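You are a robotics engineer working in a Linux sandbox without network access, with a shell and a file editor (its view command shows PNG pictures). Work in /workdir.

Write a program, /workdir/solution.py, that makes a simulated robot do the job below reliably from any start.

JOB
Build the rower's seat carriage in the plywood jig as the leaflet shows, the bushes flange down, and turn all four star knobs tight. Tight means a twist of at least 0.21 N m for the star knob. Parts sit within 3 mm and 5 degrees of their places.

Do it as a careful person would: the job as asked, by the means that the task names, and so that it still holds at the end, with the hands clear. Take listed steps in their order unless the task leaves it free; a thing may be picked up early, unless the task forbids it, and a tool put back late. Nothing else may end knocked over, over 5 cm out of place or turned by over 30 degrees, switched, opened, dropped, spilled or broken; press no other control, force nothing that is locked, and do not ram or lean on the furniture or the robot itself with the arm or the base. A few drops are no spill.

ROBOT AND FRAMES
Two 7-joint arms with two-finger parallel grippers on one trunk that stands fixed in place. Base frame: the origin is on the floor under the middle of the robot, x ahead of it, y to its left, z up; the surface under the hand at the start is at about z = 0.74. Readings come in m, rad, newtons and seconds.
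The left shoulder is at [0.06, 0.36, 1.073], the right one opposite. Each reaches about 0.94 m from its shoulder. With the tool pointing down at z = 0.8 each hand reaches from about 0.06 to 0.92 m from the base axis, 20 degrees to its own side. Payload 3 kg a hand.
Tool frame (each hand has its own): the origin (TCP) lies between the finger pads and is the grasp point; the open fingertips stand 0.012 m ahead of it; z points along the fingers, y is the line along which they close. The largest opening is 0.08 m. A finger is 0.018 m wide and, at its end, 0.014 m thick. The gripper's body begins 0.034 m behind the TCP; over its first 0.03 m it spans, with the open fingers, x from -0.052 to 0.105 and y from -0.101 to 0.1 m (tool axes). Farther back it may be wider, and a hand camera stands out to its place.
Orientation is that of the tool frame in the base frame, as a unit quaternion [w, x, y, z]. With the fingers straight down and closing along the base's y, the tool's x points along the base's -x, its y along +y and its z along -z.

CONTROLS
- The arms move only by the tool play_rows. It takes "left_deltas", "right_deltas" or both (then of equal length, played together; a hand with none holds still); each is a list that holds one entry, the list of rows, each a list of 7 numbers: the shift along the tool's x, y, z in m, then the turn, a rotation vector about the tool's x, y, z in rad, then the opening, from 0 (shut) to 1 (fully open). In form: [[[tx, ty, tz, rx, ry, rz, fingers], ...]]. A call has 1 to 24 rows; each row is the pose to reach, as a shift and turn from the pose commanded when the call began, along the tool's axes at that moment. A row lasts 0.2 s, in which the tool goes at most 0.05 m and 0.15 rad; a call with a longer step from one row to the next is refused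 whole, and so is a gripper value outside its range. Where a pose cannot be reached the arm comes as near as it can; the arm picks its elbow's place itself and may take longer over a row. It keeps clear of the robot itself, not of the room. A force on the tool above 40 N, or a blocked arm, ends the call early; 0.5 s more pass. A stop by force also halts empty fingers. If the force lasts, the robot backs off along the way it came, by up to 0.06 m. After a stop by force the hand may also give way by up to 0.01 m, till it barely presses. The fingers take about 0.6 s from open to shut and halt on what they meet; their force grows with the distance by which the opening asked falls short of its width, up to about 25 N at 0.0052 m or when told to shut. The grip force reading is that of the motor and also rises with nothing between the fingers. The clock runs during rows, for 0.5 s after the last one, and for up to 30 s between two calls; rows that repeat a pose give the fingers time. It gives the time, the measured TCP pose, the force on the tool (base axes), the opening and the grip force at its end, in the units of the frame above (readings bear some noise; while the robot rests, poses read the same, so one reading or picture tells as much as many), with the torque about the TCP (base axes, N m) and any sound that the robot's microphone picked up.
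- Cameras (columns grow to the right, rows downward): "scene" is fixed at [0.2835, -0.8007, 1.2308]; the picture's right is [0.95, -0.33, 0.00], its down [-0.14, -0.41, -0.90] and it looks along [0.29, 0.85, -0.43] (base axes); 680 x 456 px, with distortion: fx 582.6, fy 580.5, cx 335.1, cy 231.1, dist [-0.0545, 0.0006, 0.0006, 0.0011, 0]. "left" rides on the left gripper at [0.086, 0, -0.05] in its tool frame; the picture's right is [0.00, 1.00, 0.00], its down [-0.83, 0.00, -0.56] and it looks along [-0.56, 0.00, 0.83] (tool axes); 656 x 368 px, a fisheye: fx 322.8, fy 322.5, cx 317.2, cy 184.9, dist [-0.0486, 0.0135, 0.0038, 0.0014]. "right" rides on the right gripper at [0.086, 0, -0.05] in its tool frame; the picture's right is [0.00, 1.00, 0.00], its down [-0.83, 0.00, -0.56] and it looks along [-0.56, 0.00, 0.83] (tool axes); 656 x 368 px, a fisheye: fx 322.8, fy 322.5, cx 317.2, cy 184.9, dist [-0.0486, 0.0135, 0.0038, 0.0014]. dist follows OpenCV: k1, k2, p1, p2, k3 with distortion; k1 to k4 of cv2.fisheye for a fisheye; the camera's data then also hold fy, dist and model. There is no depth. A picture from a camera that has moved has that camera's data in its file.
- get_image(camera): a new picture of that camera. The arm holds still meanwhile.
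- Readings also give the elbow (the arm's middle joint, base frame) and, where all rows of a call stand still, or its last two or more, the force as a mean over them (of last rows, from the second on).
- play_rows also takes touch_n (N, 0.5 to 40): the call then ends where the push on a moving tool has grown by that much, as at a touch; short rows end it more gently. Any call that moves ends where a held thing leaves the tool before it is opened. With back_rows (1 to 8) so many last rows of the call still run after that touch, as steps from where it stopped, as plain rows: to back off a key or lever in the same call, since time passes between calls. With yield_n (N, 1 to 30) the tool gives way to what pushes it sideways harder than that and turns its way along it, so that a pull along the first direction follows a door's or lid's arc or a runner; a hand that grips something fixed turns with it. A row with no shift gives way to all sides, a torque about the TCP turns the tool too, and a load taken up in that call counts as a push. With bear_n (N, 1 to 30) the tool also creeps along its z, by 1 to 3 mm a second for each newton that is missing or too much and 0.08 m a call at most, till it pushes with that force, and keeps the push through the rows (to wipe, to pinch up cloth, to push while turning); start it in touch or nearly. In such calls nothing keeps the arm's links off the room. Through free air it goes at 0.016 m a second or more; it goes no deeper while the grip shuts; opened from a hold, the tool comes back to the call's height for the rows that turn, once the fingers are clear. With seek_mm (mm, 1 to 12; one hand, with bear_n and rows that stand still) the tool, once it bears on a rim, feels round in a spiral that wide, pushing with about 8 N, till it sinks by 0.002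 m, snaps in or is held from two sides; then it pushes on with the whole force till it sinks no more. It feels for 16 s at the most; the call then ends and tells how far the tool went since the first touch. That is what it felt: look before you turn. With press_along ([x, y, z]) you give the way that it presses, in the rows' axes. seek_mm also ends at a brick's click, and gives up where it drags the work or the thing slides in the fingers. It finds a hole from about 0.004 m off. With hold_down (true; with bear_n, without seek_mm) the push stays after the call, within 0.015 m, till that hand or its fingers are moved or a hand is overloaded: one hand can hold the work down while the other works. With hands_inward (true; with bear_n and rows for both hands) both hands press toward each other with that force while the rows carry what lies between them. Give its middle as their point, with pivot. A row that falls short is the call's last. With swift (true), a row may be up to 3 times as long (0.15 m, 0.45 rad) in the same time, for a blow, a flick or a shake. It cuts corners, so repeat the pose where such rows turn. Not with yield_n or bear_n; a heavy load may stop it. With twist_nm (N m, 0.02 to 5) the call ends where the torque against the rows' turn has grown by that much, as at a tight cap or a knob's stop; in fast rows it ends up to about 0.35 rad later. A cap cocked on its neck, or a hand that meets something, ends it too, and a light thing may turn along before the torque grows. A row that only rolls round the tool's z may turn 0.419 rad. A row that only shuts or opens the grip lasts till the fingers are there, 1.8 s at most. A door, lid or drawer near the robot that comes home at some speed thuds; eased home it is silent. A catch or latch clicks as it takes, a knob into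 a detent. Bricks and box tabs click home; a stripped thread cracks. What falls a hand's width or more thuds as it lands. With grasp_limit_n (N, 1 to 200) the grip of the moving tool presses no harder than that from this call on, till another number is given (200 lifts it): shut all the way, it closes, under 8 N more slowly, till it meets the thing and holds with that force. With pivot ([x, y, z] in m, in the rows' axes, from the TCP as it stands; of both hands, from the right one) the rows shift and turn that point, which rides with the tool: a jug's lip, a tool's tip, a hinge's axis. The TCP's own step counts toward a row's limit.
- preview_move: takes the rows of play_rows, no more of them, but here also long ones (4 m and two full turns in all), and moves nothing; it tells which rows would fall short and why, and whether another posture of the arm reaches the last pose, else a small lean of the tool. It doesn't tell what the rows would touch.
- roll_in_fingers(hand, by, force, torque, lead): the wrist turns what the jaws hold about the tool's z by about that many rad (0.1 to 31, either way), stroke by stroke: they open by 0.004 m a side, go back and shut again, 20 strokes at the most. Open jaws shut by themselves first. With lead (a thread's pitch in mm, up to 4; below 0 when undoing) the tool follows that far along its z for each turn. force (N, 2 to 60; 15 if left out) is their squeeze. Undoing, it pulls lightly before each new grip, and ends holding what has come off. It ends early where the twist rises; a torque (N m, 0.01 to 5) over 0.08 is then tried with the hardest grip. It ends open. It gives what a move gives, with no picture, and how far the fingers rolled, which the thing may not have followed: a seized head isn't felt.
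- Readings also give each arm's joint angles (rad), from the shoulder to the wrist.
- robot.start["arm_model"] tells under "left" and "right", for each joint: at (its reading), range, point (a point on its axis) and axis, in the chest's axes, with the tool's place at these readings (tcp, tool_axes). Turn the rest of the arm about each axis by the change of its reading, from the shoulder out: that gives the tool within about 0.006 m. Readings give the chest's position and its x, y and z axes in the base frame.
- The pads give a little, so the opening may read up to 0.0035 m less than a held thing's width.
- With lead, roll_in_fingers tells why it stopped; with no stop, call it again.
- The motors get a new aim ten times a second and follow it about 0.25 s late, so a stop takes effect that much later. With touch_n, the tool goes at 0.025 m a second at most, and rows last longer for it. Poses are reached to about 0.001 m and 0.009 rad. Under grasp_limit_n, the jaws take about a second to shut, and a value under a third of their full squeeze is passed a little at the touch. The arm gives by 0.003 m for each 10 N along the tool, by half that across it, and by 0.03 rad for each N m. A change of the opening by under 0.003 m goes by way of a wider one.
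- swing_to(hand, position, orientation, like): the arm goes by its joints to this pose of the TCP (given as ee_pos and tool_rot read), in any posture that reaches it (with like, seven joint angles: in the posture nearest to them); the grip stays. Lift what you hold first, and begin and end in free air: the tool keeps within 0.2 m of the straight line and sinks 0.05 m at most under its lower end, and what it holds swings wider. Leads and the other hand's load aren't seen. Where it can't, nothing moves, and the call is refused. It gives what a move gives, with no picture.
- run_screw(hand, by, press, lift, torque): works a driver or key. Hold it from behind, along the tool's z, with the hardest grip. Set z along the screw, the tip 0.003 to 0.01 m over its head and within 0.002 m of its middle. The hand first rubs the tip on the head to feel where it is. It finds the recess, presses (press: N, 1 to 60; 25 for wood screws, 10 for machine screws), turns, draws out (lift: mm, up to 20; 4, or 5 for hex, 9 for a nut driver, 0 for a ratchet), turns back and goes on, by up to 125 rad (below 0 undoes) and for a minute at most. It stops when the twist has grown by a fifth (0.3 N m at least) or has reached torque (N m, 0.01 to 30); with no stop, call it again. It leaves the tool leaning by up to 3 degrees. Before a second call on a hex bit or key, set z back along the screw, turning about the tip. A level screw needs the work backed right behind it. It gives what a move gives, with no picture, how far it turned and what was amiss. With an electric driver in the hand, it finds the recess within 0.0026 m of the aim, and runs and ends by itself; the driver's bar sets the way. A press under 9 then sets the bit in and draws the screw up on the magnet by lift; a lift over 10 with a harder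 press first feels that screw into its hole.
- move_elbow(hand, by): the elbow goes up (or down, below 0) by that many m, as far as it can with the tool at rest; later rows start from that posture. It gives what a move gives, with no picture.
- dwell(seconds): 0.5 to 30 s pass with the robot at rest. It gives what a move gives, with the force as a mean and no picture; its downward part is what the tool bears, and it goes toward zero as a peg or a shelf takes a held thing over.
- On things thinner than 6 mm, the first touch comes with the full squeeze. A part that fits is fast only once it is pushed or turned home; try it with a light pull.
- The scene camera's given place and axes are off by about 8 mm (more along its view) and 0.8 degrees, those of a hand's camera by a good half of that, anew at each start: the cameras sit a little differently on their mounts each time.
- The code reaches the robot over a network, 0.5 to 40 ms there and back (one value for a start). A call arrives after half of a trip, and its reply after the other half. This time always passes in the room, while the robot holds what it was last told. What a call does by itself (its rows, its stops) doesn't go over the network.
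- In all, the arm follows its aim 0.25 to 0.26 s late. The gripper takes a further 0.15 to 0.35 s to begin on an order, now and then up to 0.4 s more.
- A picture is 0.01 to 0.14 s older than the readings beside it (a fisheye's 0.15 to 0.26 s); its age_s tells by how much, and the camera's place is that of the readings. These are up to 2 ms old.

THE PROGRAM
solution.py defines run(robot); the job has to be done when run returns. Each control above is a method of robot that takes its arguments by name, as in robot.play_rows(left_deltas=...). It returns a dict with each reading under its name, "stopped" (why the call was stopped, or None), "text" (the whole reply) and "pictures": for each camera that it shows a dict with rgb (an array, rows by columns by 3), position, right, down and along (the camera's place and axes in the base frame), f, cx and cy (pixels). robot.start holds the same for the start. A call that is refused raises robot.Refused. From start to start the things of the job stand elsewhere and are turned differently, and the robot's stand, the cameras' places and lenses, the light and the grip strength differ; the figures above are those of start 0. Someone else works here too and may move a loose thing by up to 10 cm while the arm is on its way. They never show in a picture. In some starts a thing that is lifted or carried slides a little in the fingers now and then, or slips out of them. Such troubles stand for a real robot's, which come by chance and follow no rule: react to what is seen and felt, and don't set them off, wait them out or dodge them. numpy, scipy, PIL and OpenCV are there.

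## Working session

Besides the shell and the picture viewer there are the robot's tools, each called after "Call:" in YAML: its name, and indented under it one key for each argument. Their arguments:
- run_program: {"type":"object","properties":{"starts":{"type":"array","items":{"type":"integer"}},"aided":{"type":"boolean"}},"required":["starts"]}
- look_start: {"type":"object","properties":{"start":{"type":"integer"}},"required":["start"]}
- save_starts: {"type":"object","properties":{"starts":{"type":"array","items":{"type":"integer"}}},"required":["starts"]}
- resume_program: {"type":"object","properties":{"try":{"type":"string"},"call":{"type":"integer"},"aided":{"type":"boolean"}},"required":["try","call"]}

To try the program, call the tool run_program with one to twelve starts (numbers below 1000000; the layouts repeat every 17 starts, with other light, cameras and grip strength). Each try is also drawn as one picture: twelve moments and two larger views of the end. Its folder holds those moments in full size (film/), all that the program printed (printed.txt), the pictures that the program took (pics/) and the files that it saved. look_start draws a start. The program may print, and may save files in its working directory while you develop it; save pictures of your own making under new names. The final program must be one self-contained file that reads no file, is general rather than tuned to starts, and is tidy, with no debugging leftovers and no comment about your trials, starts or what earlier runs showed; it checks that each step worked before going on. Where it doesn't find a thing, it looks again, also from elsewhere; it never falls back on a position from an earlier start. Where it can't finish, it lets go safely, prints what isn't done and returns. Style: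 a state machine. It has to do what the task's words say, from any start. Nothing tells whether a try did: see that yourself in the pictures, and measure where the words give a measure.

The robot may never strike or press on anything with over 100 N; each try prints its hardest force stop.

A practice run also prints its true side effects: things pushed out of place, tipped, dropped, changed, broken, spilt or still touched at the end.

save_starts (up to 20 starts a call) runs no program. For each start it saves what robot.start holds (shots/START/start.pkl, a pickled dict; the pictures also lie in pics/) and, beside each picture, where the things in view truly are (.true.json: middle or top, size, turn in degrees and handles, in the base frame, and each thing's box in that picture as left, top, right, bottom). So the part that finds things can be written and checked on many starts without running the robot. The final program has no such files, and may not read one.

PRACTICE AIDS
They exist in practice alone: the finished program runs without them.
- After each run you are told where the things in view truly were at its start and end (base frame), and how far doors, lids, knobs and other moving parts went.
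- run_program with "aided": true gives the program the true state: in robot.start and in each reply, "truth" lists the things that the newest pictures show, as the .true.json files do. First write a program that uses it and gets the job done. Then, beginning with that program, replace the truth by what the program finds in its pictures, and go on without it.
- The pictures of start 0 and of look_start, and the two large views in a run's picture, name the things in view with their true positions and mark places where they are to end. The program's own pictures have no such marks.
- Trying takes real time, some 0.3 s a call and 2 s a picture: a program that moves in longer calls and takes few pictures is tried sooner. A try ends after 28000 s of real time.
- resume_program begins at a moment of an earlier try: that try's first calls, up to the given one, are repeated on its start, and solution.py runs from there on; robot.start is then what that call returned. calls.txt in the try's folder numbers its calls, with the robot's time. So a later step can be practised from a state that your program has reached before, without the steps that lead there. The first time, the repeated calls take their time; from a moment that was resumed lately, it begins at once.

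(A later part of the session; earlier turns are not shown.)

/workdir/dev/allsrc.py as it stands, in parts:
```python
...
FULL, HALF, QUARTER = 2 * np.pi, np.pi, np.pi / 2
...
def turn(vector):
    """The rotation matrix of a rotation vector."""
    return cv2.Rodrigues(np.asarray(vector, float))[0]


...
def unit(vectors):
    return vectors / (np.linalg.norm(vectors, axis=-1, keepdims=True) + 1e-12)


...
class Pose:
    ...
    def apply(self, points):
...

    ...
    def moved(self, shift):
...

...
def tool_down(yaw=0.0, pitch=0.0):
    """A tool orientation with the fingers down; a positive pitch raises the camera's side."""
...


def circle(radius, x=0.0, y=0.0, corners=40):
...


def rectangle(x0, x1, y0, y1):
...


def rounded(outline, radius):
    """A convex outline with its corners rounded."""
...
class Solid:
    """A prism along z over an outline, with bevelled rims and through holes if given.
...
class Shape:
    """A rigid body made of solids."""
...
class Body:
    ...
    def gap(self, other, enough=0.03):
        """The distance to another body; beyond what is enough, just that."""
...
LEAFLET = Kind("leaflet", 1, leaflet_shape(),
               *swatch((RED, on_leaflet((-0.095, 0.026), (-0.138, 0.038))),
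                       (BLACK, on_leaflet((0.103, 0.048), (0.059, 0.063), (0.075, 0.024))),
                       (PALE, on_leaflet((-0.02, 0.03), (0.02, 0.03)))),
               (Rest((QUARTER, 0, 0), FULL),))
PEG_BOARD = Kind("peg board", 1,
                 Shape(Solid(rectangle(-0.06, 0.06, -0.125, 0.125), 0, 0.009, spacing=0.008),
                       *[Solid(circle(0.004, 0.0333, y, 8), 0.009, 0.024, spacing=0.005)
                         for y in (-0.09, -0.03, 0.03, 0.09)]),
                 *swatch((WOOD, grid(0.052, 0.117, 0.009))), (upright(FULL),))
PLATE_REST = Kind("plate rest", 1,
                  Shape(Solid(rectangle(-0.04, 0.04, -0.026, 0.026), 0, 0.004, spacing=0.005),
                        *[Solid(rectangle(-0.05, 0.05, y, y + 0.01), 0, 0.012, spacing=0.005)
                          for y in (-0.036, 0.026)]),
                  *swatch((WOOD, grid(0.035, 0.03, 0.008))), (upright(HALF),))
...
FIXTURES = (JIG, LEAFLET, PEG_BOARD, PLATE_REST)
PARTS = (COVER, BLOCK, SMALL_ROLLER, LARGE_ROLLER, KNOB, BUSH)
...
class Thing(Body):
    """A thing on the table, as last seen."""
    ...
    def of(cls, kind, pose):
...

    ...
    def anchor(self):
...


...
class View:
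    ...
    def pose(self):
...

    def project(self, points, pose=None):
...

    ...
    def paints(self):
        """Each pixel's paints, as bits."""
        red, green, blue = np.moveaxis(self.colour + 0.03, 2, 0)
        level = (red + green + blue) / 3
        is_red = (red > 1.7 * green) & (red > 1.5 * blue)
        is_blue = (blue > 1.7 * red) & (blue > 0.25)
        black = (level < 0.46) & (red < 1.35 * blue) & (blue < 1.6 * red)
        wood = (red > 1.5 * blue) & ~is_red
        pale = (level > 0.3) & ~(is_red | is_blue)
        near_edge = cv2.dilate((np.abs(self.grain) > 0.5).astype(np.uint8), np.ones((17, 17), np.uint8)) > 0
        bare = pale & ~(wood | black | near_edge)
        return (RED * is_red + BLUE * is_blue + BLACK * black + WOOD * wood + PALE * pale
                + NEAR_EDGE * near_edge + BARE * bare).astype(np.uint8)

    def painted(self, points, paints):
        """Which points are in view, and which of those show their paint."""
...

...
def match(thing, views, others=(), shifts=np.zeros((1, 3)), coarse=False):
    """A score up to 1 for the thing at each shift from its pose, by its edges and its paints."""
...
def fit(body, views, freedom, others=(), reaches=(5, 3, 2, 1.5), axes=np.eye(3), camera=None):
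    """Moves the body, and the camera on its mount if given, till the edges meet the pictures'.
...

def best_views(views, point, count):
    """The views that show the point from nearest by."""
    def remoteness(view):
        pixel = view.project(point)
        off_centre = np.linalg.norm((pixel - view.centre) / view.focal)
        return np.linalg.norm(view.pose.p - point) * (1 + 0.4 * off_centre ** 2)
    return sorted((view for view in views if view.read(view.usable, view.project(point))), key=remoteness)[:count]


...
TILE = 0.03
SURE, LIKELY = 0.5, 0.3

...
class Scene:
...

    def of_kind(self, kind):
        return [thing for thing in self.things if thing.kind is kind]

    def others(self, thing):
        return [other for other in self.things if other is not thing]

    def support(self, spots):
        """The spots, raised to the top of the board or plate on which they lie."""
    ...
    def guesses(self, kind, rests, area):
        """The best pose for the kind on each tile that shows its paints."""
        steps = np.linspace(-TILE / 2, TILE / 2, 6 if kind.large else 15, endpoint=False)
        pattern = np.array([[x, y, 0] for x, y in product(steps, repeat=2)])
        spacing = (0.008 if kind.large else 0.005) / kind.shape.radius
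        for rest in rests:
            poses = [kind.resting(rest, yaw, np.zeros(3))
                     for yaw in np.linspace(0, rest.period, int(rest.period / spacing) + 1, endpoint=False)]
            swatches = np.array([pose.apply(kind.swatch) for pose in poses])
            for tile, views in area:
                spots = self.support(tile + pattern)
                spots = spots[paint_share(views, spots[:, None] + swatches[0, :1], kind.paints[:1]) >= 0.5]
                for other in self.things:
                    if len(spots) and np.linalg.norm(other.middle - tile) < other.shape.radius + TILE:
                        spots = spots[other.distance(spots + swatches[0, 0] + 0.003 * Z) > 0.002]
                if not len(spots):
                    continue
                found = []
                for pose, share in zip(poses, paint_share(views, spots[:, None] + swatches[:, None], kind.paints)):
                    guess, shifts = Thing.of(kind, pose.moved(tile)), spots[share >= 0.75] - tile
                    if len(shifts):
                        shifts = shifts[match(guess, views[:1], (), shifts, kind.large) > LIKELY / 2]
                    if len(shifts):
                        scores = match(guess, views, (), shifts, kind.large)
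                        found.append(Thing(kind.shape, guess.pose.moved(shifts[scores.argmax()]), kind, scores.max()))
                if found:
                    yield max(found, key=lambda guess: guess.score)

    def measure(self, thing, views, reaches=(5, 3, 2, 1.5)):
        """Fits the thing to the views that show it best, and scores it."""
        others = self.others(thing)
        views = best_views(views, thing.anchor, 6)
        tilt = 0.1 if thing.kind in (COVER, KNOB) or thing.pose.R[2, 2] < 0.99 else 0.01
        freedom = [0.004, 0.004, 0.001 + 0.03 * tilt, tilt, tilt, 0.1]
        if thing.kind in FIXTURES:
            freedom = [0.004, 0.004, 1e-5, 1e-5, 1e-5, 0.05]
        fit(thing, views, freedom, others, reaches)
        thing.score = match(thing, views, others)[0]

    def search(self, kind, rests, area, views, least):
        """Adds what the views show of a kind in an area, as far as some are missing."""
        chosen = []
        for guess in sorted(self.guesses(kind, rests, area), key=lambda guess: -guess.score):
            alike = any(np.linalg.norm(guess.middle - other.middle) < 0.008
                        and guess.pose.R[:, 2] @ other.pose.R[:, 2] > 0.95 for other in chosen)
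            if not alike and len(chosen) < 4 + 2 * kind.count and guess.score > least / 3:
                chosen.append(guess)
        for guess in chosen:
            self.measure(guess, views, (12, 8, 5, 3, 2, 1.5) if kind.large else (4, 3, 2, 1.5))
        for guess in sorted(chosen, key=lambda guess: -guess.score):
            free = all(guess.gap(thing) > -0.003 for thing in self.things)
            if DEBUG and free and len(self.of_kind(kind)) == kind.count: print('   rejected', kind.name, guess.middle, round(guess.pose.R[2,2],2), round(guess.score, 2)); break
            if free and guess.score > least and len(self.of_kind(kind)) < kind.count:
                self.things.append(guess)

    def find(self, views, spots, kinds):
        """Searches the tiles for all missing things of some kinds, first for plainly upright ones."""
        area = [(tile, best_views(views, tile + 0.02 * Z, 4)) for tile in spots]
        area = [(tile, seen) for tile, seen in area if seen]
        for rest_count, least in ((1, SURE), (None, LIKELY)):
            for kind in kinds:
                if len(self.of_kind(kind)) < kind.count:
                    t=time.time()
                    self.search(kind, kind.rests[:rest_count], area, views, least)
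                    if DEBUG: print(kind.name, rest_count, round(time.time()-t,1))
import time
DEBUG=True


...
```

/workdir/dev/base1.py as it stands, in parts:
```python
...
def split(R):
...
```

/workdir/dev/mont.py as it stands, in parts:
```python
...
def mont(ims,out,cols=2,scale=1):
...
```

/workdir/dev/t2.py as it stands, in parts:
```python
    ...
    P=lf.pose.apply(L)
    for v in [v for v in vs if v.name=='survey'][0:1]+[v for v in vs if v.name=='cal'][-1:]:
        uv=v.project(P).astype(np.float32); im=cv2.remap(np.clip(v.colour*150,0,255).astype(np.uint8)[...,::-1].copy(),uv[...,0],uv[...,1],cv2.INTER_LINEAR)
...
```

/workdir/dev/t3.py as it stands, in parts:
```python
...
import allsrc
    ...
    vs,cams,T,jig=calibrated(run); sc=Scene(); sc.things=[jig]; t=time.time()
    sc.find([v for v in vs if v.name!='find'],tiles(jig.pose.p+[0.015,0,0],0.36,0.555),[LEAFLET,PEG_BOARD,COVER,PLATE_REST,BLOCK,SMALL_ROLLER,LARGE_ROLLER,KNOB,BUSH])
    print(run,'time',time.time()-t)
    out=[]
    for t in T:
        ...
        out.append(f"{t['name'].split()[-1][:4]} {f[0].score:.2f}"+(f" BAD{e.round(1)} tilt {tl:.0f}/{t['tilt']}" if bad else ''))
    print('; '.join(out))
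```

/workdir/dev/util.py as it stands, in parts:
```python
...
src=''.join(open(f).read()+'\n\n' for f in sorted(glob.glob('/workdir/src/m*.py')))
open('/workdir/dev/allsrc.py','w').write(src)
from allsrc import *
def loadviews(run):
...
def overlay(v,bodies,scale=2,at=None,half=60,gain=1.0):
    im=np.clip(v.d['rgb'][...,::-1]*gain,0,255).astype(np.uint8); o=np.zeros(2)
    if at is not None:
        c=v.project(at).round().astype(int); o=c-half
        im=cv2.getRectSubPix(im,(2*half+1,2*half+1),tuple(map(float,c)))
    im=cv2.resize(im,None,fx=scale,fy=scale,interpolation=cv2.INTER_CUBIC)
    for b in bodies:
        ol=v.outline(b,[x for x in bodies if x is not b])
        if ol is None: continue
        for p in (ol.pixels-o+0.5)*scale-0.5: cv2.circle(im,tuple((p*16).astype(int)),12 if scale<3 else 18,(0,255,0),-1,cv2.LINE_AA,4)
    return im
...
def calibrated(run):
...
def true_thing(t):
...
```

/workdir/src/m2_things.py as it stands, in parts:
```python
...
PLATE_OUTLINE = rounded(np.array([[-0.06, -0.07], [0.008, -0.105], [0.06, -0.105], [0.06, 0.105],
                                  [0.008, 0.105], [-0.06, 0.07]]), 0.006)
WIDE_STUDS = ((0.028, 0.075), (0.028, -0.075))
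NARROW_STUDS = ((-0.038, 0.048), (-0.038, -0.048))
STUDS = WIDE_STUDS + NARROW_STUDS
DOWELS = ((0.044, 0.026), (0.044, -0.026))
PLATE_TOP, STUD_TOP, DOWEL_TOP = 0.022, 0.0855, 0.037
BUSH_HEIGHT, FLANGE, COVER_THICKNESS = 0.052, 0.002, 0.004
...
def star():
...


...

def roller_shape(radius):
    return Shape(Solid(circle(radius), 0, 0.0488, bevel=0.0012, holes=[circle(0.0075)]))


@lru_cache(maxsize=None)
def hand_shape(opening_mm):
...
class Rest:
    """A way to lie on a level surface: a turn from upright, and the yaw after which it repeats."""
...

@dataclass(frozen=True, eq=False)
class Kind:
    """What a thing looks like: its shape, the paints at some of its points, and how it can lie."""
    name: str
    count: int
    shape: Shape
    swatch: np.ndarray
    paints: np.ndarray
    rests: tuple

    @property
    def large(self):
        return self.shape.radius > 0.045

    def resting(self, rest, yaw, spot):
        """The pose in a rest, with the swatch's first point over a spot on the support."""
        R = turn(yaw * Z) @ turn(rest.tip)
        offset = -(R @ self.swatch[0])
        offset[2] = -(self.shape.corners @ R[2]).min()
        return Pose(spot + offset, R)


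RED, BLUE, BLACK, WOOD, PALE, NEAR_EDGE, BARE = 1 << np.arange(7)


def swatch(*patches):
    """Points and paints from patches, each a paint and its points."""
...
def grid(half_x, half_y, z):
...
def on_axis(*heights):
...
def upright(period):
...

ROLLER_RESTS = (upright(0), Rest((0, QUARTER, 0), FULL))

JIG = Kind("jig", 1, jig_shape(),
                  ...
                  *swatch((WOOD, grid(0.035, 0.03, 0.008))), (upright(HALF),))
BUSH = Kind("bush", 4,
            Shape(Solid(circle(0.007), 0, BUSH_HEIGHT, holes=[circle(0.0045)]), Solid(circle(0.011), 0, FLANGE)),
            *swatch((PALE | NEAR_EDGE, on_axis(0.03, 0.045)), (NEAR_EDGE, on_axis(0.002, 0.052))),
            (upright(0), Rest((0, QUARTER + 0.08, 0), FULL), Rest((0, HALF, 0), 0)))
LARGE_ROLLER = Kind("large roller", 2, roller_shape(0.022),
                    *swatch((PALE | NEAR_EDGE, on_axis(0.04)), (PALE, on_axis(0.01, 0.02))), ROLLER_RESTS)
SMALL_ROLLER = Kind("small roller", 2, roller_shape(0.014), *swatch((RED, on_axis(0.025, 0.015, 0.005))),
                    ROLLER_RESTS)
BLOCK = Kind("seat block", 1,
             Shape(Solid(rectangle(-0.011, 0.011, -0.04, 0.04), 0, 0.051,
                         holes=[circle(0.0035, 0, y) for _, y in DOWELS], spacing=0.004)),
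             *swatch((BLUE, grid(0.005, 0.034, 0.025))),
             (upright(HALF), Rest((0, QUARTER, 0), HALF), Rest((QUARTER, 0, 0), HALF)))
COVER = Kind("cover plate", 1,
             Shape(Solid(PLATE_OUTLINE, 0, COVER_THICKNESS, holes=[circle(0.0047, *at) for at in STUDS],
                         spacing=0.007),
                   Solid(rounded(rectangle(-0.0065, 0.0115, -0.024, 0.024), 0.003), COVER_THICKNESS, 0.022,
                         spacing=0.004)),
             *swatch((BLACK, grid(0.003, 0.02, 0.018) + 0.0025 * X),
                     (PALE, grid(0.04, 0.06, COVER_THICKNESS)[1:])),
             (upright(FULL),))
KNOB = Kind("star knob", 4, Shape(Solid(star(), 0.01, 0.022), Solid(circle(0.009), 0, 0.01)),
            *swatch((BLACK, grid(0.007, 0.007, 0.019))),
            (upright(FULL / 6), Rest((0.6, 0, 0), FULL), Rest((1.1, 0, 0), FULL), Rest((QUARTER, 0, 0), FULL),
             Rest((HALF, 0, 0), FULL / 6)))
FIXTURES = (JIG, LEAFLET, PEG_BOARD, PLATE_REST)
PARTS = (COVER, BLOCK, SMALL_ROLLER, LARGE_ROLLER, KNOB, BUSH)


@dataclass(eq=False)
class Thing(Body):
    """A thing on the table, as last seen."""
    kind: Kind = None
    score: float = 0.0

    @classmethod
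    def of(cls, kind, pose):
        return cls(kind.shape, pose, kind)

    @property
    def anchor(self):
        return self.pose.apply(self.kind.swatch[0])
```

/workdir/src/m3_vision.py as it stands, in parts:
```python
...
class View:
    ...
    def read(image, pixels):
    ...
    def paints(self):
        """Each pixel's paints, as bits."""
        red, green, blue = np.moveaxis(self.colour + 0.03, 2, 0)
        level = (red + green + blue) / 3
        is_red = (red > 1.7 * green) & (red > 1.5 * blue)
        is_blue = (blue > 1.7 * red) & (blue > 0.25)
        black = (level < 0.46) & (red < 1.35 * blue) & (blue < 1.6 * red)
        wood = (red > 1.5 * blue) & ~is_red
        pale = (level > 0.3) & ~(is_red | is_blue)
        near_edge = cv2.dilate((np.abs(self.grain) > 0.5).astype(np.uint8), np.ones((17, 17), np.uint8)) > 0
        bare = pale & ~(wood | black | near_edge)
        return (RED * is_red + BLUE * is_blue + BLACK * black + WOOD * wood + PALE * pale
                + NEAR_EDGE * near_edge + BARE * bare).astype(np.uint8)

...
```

```bash
cd /workdir; tail -n 22 runs/007_start0/printed.txt | cut -c1-330; echo; cat dev/o1.txt dev/o2.txt | grep -v ' 1 [0-9]\|rest None' | cut -c1-260
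```

```text
  NOTE ['stops so far: 3, the hardest at 42 N']
lift t 558.6 p [0.6707 0.5397 0.8993] e [0. 0. 0.] [0. 0. 0.] F [0.4, 0.3, 0.5] T [0.03, 0.02, 0.02] o 0.0281 25.1
  NOTE ['stops so far: 3, the hardest at 42 N']
  NOTE ['stops so far: 3, the hardest at 42 N']
  NOTE ['stops so far: 3, the hardest at 42 N']
  NOTE ['stops so far: 3, the hardest at 42 N']
  NOTE ['stops so far: 3, the hardest at 42 N']
settled 2 t 568.2 p [0.619  0.0059 0.8487] e [0. 0. 0.] [0. 0. 0.] F [0.1, 0.1, -0.7] T [0.0, 0.0, -0.01] o 0.0281 25.7
  NOTE ['stops so far: 3, the hardest at 42 N', 'stopped in row 5 (left hand): TOUCH']
touch t 569.7 p [0.6189 0.003  0.8427] e [0. 0. 0.] [0. 0. 0.] F [0.7, -2.3, -2.0] T [0.05, -0.07, -0.01] o 0.0281 24.6
  NOTE ['the left tool went since the first touch: [0.0001, -0.0002, 0.0]', 'stops so far: 3, the hardest at 42 N', 'stopped in row 4 (left hand): it sank and bears again, or is held from two sides; the commanded pose is now the measured one']
seek t 574.2 p [0.619  0.0028 0.8427] e [0. 0. 0.] [0. 0. 0.] F [0.8, -0.1, 1.1] T [0.02, 0.01, 0.01] o 0.0281 24.9
['stops so far: 3, the hardest at 42 N', 'fingers rolled: 6.004', 'strokes: 3']
roll t 593.6 p [0.6184 0.0027 0.8418] e [0. 0. 0.] [0. 0. 0.] F [0.1, -1.0, 0.9] T [0.0, 0.03, -0.02] o 0.0446 0.0
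['stops so far: 3, the hardest at 42 N', 'fingers rolled: 17.802', 'strokes: 7']
roll t 658.1 p [0.6186 0.0026 0.8394] e [0. 0. 0.] [0. 0. 0.] F [0.4, -1.3, -0.5] T [0.0, 0.0, -0.01] o 0.0446 0.2
['stops so far: 3, the hardest at 42 N', 'fingers rolled: 10.821', 'strokes: 6', 'stopped: the twist at the wrist rose to the torque asked for']
roll t 717.6 p [0.6184 0.0025 0.8376] e [0. 0. 0.] [0. 0. 0.] F [-0.4, -0.3, 1.1] T [-0.02, 0.02, 0.0] o 0.0447 0.1
  NOTE ['stops so far: 3, the hardest at 42 N']
  NOTE ['stops so far: 3, the hardest at 42 N']
  NOTE ['stops so far: 3, the hardest at 42 N']
  NOTE ['stops so far: 3, the hardest at 42 N']
```

```bash
cd /workdir; python3 - <<'E'
s=open('src/m2_things.py').read()
s=s.replace('''@dataclass(frozen=True, eq=False)
class Kind:
    """What a thing looks like: its shape, the paints at some of its points, and how it can lie."""
    name: str
    count: int
    shape: Shape
    swatch: np.ndarray
    paints: np.ndarray
    rests: tuple
''','''@dataclass(frozen=True, eq=False)
class Hold:
    """A place for the fingers: the tool's pose on the part, and the part's width there."""
    tool: Pose
    width: float
    mounts: bool


@dataclass(frozen=True, eq=False)
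class Kind:
    """A sort of thing: its shape, the paints at some of its points and the ways it can lie.

    A part also has the turns that leave it as it is, its holds, and the directions that may
    point up when it is put down, the best first.
    """
    name: str
    count: int
    shape: Shape
    swatch: np.ndarray
    paints: np.ndarray
    rests: tuple
    symmetries: tuple = ()
    holds: tuple = ()
    stands: tuple = (Z,)
''')
s=s.replace("RED, BLUE, BLACK, WOOD, PALE, NEAR_EDGE, BARE = 1 << np.arange(7)","RED, BLUE, BLACK, WOOD, PALE, GREY, NEAR_EDGE, BARE = 1 << np.arange(8)")
s=s.replace('''ROLLER_RESTS = (upright(0), Rest((0, QUARTER, 0), FULL))
''','''def spins(count, height=None):
    """Equal turns about z; with a height, also each of them with the part upside down."""
    turns = [Pose(np.zeros(3), turn(FULL * i / count * Z)) for i in range(count)]
    return tuple(turns + ([Pose(height * Z, turn(HALF * Y)) @ spin for spin in turns] if height else []))


def hold(point, width, yaw=0.0, roll=0.0, mounts=False):
    return Hold(Pose(np.array(point), turn(roll * X) @ tool_down(yaw)), width, mounts)


def roller(name, radius, *patches):
    return Kind(name, 2, Shape(Solid(circle(radius), 0, 0.0488, bevel=0.0012, holes=[circle(0.0075)])),
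                *swatch(*patches), (upright(0), Rest((0, QUARTER, 0), FULL)),
                spins(24, 0.0488), (hold((0, 0, 0.037), 2 * radius, mounts=True),))

''')
s=s.replace('''def roller_shape(radius):
    return Shape(Solid(circle(radius), 0, 0.0488, bevel=0.0012, holes=[circle(0.0075)]))


''','')
a=s.index('BUSH = Kind'); b=s.index('FIXTURES =')
s=s[:a]+'''BUSH = Kind("bush", 4,
            Shape(Solid(circle(0.007), 0, BUSH_HEIGHT, holes=[circle(0.0045)]), Solid(circle(0.011), 0, FLANGE)),
            *swatch((GREY | NEAR_EDGE, on_axis(0.044, 0.048, 0.038)), (NEAR_EDGE, on_axis(0.002))),
            (upright(0), Rest((0, QUARTER + 0.08, 0), FULL), Rest((0, HALF, 0), 0)),
            spins(24), (hold((0, 0, 0.04), 0.014, mounts=True), hold((0, 0, 0.014), 0.014)),
            (Z, unit(X - 0.08 * Z), unit(-X - 0.08 * Z)))
LARGE_ROLLER = roller("large roller", 0.022, (GREY | NEAR_EDGE, on_axis(0.04)), (PALE, on_axis(0.01, 0.02)))
SMALL_ROLLER = roller("small roller", 0.014, (RED, on_axis(0.025, 0.015, 0.005)))
BLOCK = Kind("seat block", 1,
             Shape(Solid(rectangle(-0.011, 0.011, -0.04, 0.04), 0, 0.051,
                         holes=[circle(0.0035, 0, y) for _, y in DOWELS], spacing=0.004)),
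             *swatch((BLUE, grid(0.005, 0.034, 0.025))),
             (upright(HALF), Rest((0, QUARTER, 0), HALF), Rest((QUARTER, 0, 0), HALF)),
             spins(2, 0.051),
             (hold((0, 0, 0.039), 0.022, QUARTER, mounts=True), hold((0, 0.026, 0.039), 0.022, QUARTER),
              hold((0, -0.026, 0.039), 0.022, QUARTER), hold((0, 0.026, 0.0255), 0.051, roll=-QUARTER)),
             (Z, Y, -Y))
COVER = Kind("cover plate", 1,
             Shape(Solid(PLATE_OUTLINE, 0, COVER_THICKNESS, holes=[circle(0.0047, *at) for at in STUDS],
                         spacing=0.007),
                   Solid(rounded(rectangle(-0.0065, 0.0115, -0.024, 0.024), 0.003), COVER_THICKNESS, 0.022,
                         spacing=0.004)),
             *swatch((BLACK, grid(0.003, 0.02, 0.018) + 0.0025 * X),
                     (PALE, grid(0.04, 0.06, COVER_THICKNESS)[1:])),
             (upright(FULL),), spins(1),
             (*[hold((0.0025, 0, 0.0185), 0.018, yaw, mounts=True) for yaw in (QUARTER, -QUARTER)],
              *[hold((0.0025, 0, 0.0185), 0.048, yaw) for yaw in (0, HALF)]))
KNOB = Kind("star knob", 4, Shape(Solid(star(), 0.01, 0.022), Solid(circle(0.009), 0, 0.01)),
            *swatch((BLACK, grid(0.007, 0.007, 0.019))),
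            (upright(FULL / 6), Rest((0.6, 0, 0), FULL), Rest((1.1, 0, 0), FULL), Rest((QUARTER, 0, 0), FULL),
             Rest((HALF, 0, 0), FULL / 6)),
            spins(6), (hold((0, 0, 0.018), 0.0285, mounts=True), hold((0, 0, 0.017), 0.031, QUARTER)))
'''+s[b:]
s+='''

@dataclass(eq=False)
class Slot:
    """A part's place on the jig, and how far above it the part first meets a stud or dowel."""
    kind: Kind
    place: np.ndarray
    entry: float
    filled: bool = False


def leaflet_steps():
    """The slots, step by step in the leaflet's order."""
    steps = ((BUSH, STUDS, PLATE_TOP, STUD_TOP),
             (LARGE_ROLLER, WIDE_STUDS, PLATE_TOP + FLANGE, STUD_TOP),
             (SMALL_ROLLER, NARROW_STUDS, PLATE_TOP + FLANGE, STUD_TOP),
             (BLOCK, [np.mean(DOWELS, axis=0)], PLATE_TOP, DOWEL_TOP),
             (COVER, [(0, 0)], PLATE_TOP + BUSH_HEIGHT, STUD_TOP),
             (KNOB, STUDS, PLATE_TOP + BUSH_HEIGHT + COVER_THICKNESS, STUD_TOP))
    return [Slot(kind, np.array([*at, seat]), top - seat) for kind, places, seat, top in steps for at in places]
'''
s=s.replace('''    score: float = 0.0

    @classmethod''','''    score: float = 0.0
    mounted: bool = False

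    @classmethod''')
open('src/m2_things.py','w').write(s)
s=open('src/m3_vision.py').read()
s=s.replace('''        bare = pale & ~(wood | black | near_edge)
        return (RED * is_red + BLUE * is_blue + BLACK * black + WOOD * wood + PALE * pale
                + NEAR_EDGE * near_edge + BARE * bare).astype(np.uint8)''','''        grey = pale & ~wood
        return (RED * is_red + BLUE * is_blue + BLACK * black + WOOD * wood + PALE * pale + GREY * grey
                + NEAR_EDGE * near_edge + BARE * (grey & ~black & ~near_edge)).astype(np.uint8)''')
open('src/m3_vision.py','w').write(s)
E
sleep 200; cat dev/o1.txt dev/o2.txt | grep -v ' 1 [0-9]\|rest None' | cut -c1-260
```

```text
   rejected cover plate [ 0.5658 -0.1652  0.751 ] 1.0 0.33
   rejected plate rest [0.6953 0.4194 0.755 ] 1.0 0.27
   rejected large roller [ 0.2969 -0.5121  0.765 ] 1.0 0.19
   rejected bush [ 0.5565 -0.1141  0.7691] 1.0 0.15
009_start0 time 45.06568264961243
bush 0.65; roll 0.79; bush 0.66; roll 0.80; bush 0.72; roll 0.94; bush 0.80; roll 0.93; bloc 0.89; plat 0.85; knob 0.66; knob 0.67; knob 0.75; knob 0.77; boar 0.69; rest 0.79; leaf 0.82
   rejected cover plate [0.7147 0.4523 0.7594] 1.0 0.23
   rejected plate rest [0.6857 0.2599 0.755 ] 1.0 0.29
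   rejected large roller [ 0.2969 -0.5114  0.7649] 1.0 0.21
009_start3 time 39.466108322143555
bush 0.76; roll 0.79; bush 0.66; roll 0.85; bush 0.75; roll 0.93; bush 0.65; roll 0.82; bloc 0.86; plat 0.81; knob 0.72; knob 0.76; knob 0.75 BAD[-0.5 -0.  -0.8] tilt 3/0; knob 0.76; boar 0.70; rest 0.75; leaf 0.53
   rejected cover plate [0.869  0.1404 0.761 ] 1.0 0.28
   rejected large roller [ 0.6429 -0.1297  0.7726] 1.0 0.2
   rejected star knob [0.8316 0.1458 0.7521] 1.0 0.18
   rejected bush [0.8227 0.236  0.7661] 1.0 0.26
leaflet None 0.3
009_start4 time 45.48724818229675
bush 0.66; roll 0.75; bush 0.70; roll 0.81; bush 0.74; roll 0.90; bush 0.69; roll 0.92; bloc 0.88; plat 0.83; knob 0.75; knob 0.76; knob 0.66; knob 0.78; boar 0.72; plate rest MISSING; leaflet MISSING
   rejected cover plate [ 0.7734 -0.018   0.7557] 1.0 0.18
   rejected large roller [ 0.9889 -0.0965  0.7642] 1.0 0.35
   rejected star knob [0.8552 0.0359 0.7498] 0.99 0.19
   rejected bush [ 0.8404 -0.2897  0.766 ] 1.0 0.31
leaflet None 1.4
009_start6 time 60.04429364204407
bush 0.66; roll 0.83; bush 0.66; roll 0.69; bush 0.70; roll 0.93; bush 0.73; roll 0.91; bloc 0.84; plat 0.83; knob 0.77 BAD[ 1.1  0.6 -1.5] tilt 1/0; knob 0.71 BAD[-0.6  0.2 -1.9] tilt 1/0; knob 0.81 BAD[ 0.4  0.2 -1.6] tilt 1/0; knob 0.72 BAD[ 1.   0.5 -1.6] 
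   rejected plate rest [0.7362 0.3104 0.755 ] 1.0 0.28
   rejected large roller [ 0.8139 -0.0635  0.7656] 1.0 0.19
   rejected bush [ 0.6743 -0.3377  0.77  ] 1.0 0.22
   rejected star knob [0.7648 0.1263 0.7813] -0.05 0.23
star knob None 19.1
009_start8 time 56.07342290878296
bush 0.62; roll 0.80; bush 0.64; roll 0.83; bush 0.66; roll 0.91; bush 0.53; roll 0.89; bloc 0.82; plat 0.92; knob 0.77; knob 0.70; knob 0.33 BAD[-4.3  1.8  4.3] tilt 88/0; knob 0.69; boar 0.69; rest 0.74; leaf 0.77
   rejected cover plate [0.7457 0.0662 0.7551] 0.98 0.2
   rejected large roller [ 0.2484 -0.5616  0.7644] 1.0 0.22
   rejected bush [0.5063 0.2089 0.7654] 1.0 0.28
009_start9 time 43.57209253311157
bush 0.61; roll 0.83; bush 0.74; roll 0.77; bush 0.75; roll 0.95; bush 0.68; roll 0.88; bloc 0.80; plat 0.82; knob 0.68; knob 0.69; knob 0.74; knob 0.76; boar 0.69; plate rest MISSING; leaf 0.84
   rejected cover plate [0.7893 0.0669 0.755 ] 0.97 0.17
   rejected large roller [ 0.2967 -0.512   0.7648] 1.0 0.2
   rejected plate rest [0.6856 0.3236 0.755 ] 1.0 0.26
009_start10 time 50.16892766952515
bush 0.69; roll 0.75; bush 0.59; roll 0.74; bush 0.66; roll 0.90; bush 0.58; roll 0.94; bloc 0.82; plat 0.89; knob 0.56; knob 0.74; knob 0.81; knob 0.77; boar 0.71; leaf 0.83; rest 0.32 BAD[  5.7 480.8   9. ] tilt 0/0
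   rejected large roller [ 0.246  -0.5631  0.7651] 1.0 0.2
   rejected bush [0.8451 0.2165 0.7661] 1.0 0.22
009_start11 time 46.73991322517395
bush 0.68; roll 0.76; bush 0.71; roll 0.78; bush 0.74; roll 0.91; bush 0.76; roll 0.92; bloc 0.84; plat 0.84; knob 0.74; knob 0.69; knob 0.72; knob 0.81; boar 0.68; plate rest MISSING; leaf 0.81
   rejected large roller [ 0.2464 -0.4604  0.7648] 1.0 0.2
   rejected bush [ 0.6617 -0.3053  0.7707] 1.0 0.16
009_start12 time 47.96603751182556
bush 0.69; roll 0.83; bush 0.60; roll 0.81; bush 0.57; roll 0.93; bush 0.71; roll 0.91; bloc 0.84; plat 0.88; knob 0.72; knob 0.71; knob 0.80; knob 0.69; boar 0.72; plate rest MISSING; leaf 0.79
   rejected large roller [ 0.2477 -0.4628  0.7649] 1.0 0.22
   rejected bush [ 0.7524 -0.1528  0.7667] 1.0 0.16
   rejected plate rest [0.6598 0.4812 0.755 ] 1.0 0.25
009_start13 time 55.28731942176819
bush 0.70; roll 0.77; bush 0.58; roll 0.70; bush 0.80; roll 0.94; bush 0.65; roll 0.92; bloc 0.82; plat 0.83; knob 0.68; knob 0.75; knob 0.71; knob 0.77; boar 0.69; rest 0.33 BAD[-138.5  503.1    9. ] tilt 0/0; leaf 0.80
   rejected large roller [ 0.8248 -0.1628  0.7645] 1.0 0.23
   rejected bush [0.7825 0.1334 0.7661] 1.0 0.22
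leaflet None 0.8
star knob None 17.3
009_start15 time 63.473649978637695
bush 0.60; roll 0.84; bush 0.60; roll 0.80; bush 0.71; roll 0.90; bush 0.68; roll 0.92; bloc 0.82; plat 0.89; knob 0.50 BAD[-1.  -0.5  1.8] tilt 2/0; knob 0.76; knob 0.73; knob 0.74 BAD[ 1.   0.6 -1.1] tilt 3/0; boar 0.70; leaflet MISSING; plate rest MISSING
   rejected plate rest [0.6856 0.1602 0.755 ] 1.0 0.29
   rejected large roller [ 0.298  -0.6122  0.7649] 1.0 0.21
   rejected bush [ 0.724  -0.0788  0.7605] -0.13 0.43
bush None 20.4
009_start16 time 52.24266028404236
bush 0.66; roll 0.74; bush 0.45; roll 0.84; bush 0.65; roll 0.92; bush 0.66; roll 0.93; bloc 0.88; plat 0.84; knob 0.76; knob 0.75; knob 0.71; knob 0.82; boar 0.74; rest 0.77; leaf 0.80
```

```bash
cd /workdir/dev; cat > t4.py <<'E'
from util import *
ims=[]
for run in ['009_start4','009_start6','009_start15']:
    vs,cams,T,jig=calibrated(run); vs=[v for v in vs if v.name!='find']; lf=[true_thing(t) for t in T if t['name']=='leaflet'][0]; lf.pose=lf.pose.moved(0.005*X)
    a=lf.anchor; bv=best_views(vs,a*[1,1,0]+0.76*Z,4)
    print(run,[t for t in T if t['name']=='leaflet'],[v.painted(lf.pose.apply(LEAFLET.swatch),LEAFLET.paints)[1].astype(int) for v in bv])
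    for v in bv:
        im=overlay(v,[lf],2,a,80,1.5); ims.append(im)
vs,cams,T,jig=calibrated('009_start8'); th=[true_thing(t) for t in T if t['centre'][:2]==[0.817,-0.056]][0]
for v in best_views([v for v in vs if v.name!='find'],th.anchor,4): ims.append(overlay(v,[th],4,th.anchor,40,1.5)); print(match(th,[v]),v.painted(th.pose.apply(KNOB.swatch),KNOB.paints)[1].astype(int),v.read(v.colour,v.project(th.anchor)))
mont(ims,'../pics/a.png',4,0.9)
E
sed -i "s/np.clip(v.d\['rgb'\]\[...,::-1\]\*gain/np.clip(v.d['rgb'][...,::-1]*float(gain)/" util.py; python3 t4.py
```

```text
009_start4 [{'name': 'leaflet', 'centre': [0.911, 0.034, 0.873], 'size': [0.42, 0.193, 0.265], 'yaw': -88.0, 'tilt': 0, 'foot_top_z': [0.74, 1.005]}] [array([1, 1, 0, 0, 0, 0, 0]), array([1, 0, 1, 1, 1, 1, 1]), array([1, 1, 0, 0, 0, 1, 1]), array([1, 1, 0, 0, 1, 1, 1])]
009_start6 [{'name': 'leaflet', 'centre': [0.92, -0.083, 0.873], 'size': [0.42, 0.193, 0.265], 'yaw': -90.0, 'tilt': 0, 'foot_top_z': [0.74, 1.005]}] [array([1, 1, 0, 1, 0, 1, 1]), array([1, 0, 0, 0, 0, 0, 0]), array([1, 1, 0, 0, 1, 1, 0]), array([1, 1, 0, 0, 1, 1, 1])]
009_start15 [{'name': 'leaflet', 'centre': [0.888, -0.062, 0.873], 'size': [0.42, 0.193, 0.265], 'yaw': -84.0, 'tilt': 0, 'foot_top_z': [0.74, 1.005]}] [array([1, 1, 0, 0, 0, 0, 0]), array([1, 1, 0, 1, 1, 1, 1]), array([1, 1, 0, 0, 0, 1, 1]), array([1, 1, 1, 0, 1, 1, 0])]
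[0.7624] [1 1 1 1 1 1 1 1 1] [0.3462 0.3405 0.3615]
[0.3786] [0 0 0 0 0 0 0 1 1] [0.4608 0.4566 0.4717]
[0.1733] [0 0 0 0 0 0 0 0 0] [0.5568 0.5494 0.5688]
[0.1679] [0 0 0 0 0 0 0 0 0] [0.5655 0.5582 0.5775]
```

View /workdir/pics/a.png

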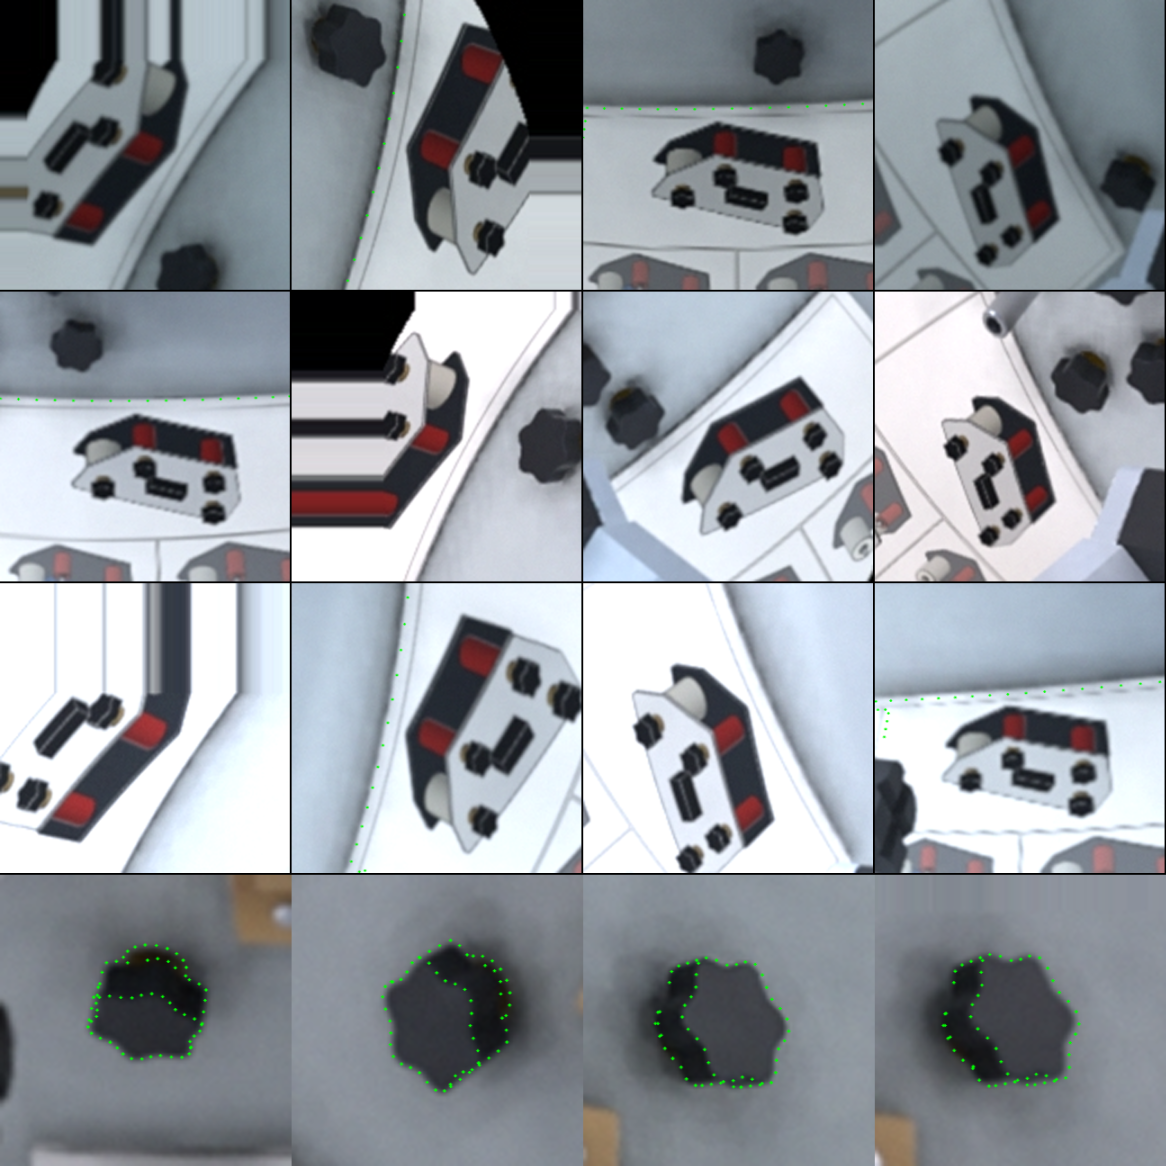

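```bash
cd /workdir; python3 - <<'E'
s=open('src/m3_vision.py').read()
s=s.replace("black = (level < 0.46)","black = (level < 0.66)").replace("BARE * (grey & ~black & ~near_edge)","BARE * (grey & ~near_edge)")
a=s.index('def best_views(')
s=s[:a]+'''def best_views(views, points, count):
    """For each point, the views that show it from nearest by."""
    remoteness = np.full((len(points), len(views)), np.inf)
    for i, view in enumerate(views):
        pixels = view.project(points)
        off_centre = (((pixels - view.centre) / view.focal) ** 2).sum(1)
        distance = np.linalg.norm(view.pose.p - points, axis=1) * (1 + 0.4 * off_centre)
        remoteness[:, i] = np.where(view.read(view.usable, pixels), distance, np.inf)
    return [[views[i] for i in row.argsort()[:count] if row[i] < 0.7] for row in remoteness]
'''
open('src/m3_vision.py','w').write(s)
s=open('src/m4_scene.py').read()
s=s.replace("SURE, LIKELY = 0.5, 0.3","SURE, LIKELY, FAINT = 0.5, 0.3, 0.15")
s=s.replace("match(guess, views[:1], (), shifts, kind.large) > LIKELY / 2]","match(guess, views[:2], (), shifts, kind.large) > FAINT]")
s=s.replace("spots = self.support(tile + pattern)\n","spots = tile + pattern if kind in FIXTURES else self.support(tile + pattern)\n")
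a=s.index('    def measure(')
s=s[:a]+'''    def measure(self, thing, views, reaches=(5, 3, 2, 1.5)):
        """Fits the thing to the views and scores it; it counts as level unless plainly tilted."""
        others = self.others(thing)
        views = best_views(views, thing.anchor[None], 6)[0]
        level = thing.kind in FIXTURES or thing.pose.R[2, 2] > 0.99999
        fit(thing, views, [0.004, 0.004, 1e-5, 1e-5, 1e-5, 0.1], others, reaches)
        thing.score = match(thing, views, others)[0]
        if thing.kind in FIXTURES:
            return
        for spin in (0, 0.35, -0.35) if thing.kind is KNOB and not level else (0,):
            free = Thing.of(thing.kind, thing.pose @ Pose(np.zeros(3), turn(spin * Z)))
            fit(free, views, [0.004, 0.004, 0.004, 0.15, 0.15, 0.15], others, reaches)
            score = match(free, views, others)[0]
            if score > thing.score + 0.07 * level:
                thing.pose, thing.score = free.pose, score

    def add(self, thing):
        """Takes the thing in if one of its kind is missing and its room is free."""
        if self.missing(thing.kind) and all(thing.gap(other) > -0.003 for other in self.things):
            self.things.append(thing)

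    def search(self, kind, rests, area, views, least):
        chosen = []
        for guess in sorted(self.guesses(kind, rests, area), key=lambda guess: -guess.score):
            alike = any(np.linalg.norm(guess.middle - other.middle) < 0.008
                        and guess.pose.R[:, 2] @ other.pose.R[:, 2] > 0.95 for other in chosen)
            if not alike and len(chosen) < 4 + 2 * kind.count:
                chosen.append(guess)
        for guess in chosen:
            self.measure(guess, views, (12, 8, 5, 3, 2, 1.5) if kind.large else (4, 3, 2, 1.5))
        for guess in sorted(chosen, key=lambda guess: -guess.score):
            if guess.score > least:
                self.add(guess)

    def find(self, views, spots, kinds=FIXTURES + PARTS):
        """Searches the tiles for all that is missing, first for what plainly stands upright."""
        area = [(tile, seen) for tile, seen in zip(spots, best_views(views, spots + 0.02 * Z, 4)) if seen]
        for kind in filter(self.missing, kinds):
            self.search(kind, kind.rests[:1], area, views, SURE)
        for kind in filter(self.missing, kinds):
            if kind in PARTS:
                self.search(kind, kind.rests, area, views, LIKELY)
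'''
s=s.replace('''    def of_kind(self, kind):
        return [thing for thing in self.things if thing.kind is kind]
''','''    def of_kind(self, kind):
        return [thing for thing in self.things if thing.kind is kind]

    def missing(self, kind):
        return len(self.of_kind(kind)) < kind.count
''')
open('src/m4_scene.py','w').write(s)
s=open('dev/t3.py').read()
s=s.replace("v.name!='find'","v.name=='survey'").replace(",[LEAFLET,PEG_BOARD,COVER,PLATE_REST,BLOCK,SMALL_ROLLER,LARGE_ROLLER,KNOB,BUSH])",")")
s=s.replace("    print(run,'time',time.time()-t)\n","    tt=time.time()-t\n").replace("print('; '.join(out))","print(run[4:],round(tt),'; '.join(o for o in out if 'BAD' in o or 'MISS' in o or float(o.split()[-1])<0.6),flush=True)")
open('dev/t3.py','w').write(s)
s=open('dev/util.py').read()
s=s.replace("open('/workdir/dev/allsrc.py','w').write(src)\nfrom allsrc import *","exec(compile(src,'allsrc','exec'))\nopen('/workdir/dev/allsrc.py','w').write(src)")
open('dev/util.py','w').write(s)
E
cd dev; (python3 t3.py 008_start{1,2,5,7} 009_start{0,3,4,6} > o1.txt 2>&1 &) ; (python3 t3.py 009_start{8,9,10,11,12,13,15,16} > o2.txt 2>&1 &); sleep 420; cat o1.txt o2.txt
```

```text
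/workdir/dev/t3.py:12: RuntimeWarning: invalid value encountered in arccos
  e=(f[0].middle-c)*1000; tl=np.degrees(np.arccos(f[0].pose.R[2,2])) if t['name']!='leaflet' else 0
start1 73 plate rest MISSING
start2 67 plate rest MISSING
start5 201 bush 0.57; bush 0.48; plate rest MISSING
start8 66 bush 0.52
/workdir/dev/t3.py:12: RuntimeWarning: invalid value encountered in arccos
  e=(f[0].middle-c)*1000; tl=np.degrees(np.arccos(f[0].pose.R[2,2])) if t['name']!='leaflet' else 0
start9 67 plate rest MISSING
start10 62 bush 0.59; plate rest MISSING
start11 62 knob 0.73 BAD[-1.6 -0.4 -0. ] tilt 0/0; plate rest MISSING
start12 66 plate rest MISSING
```

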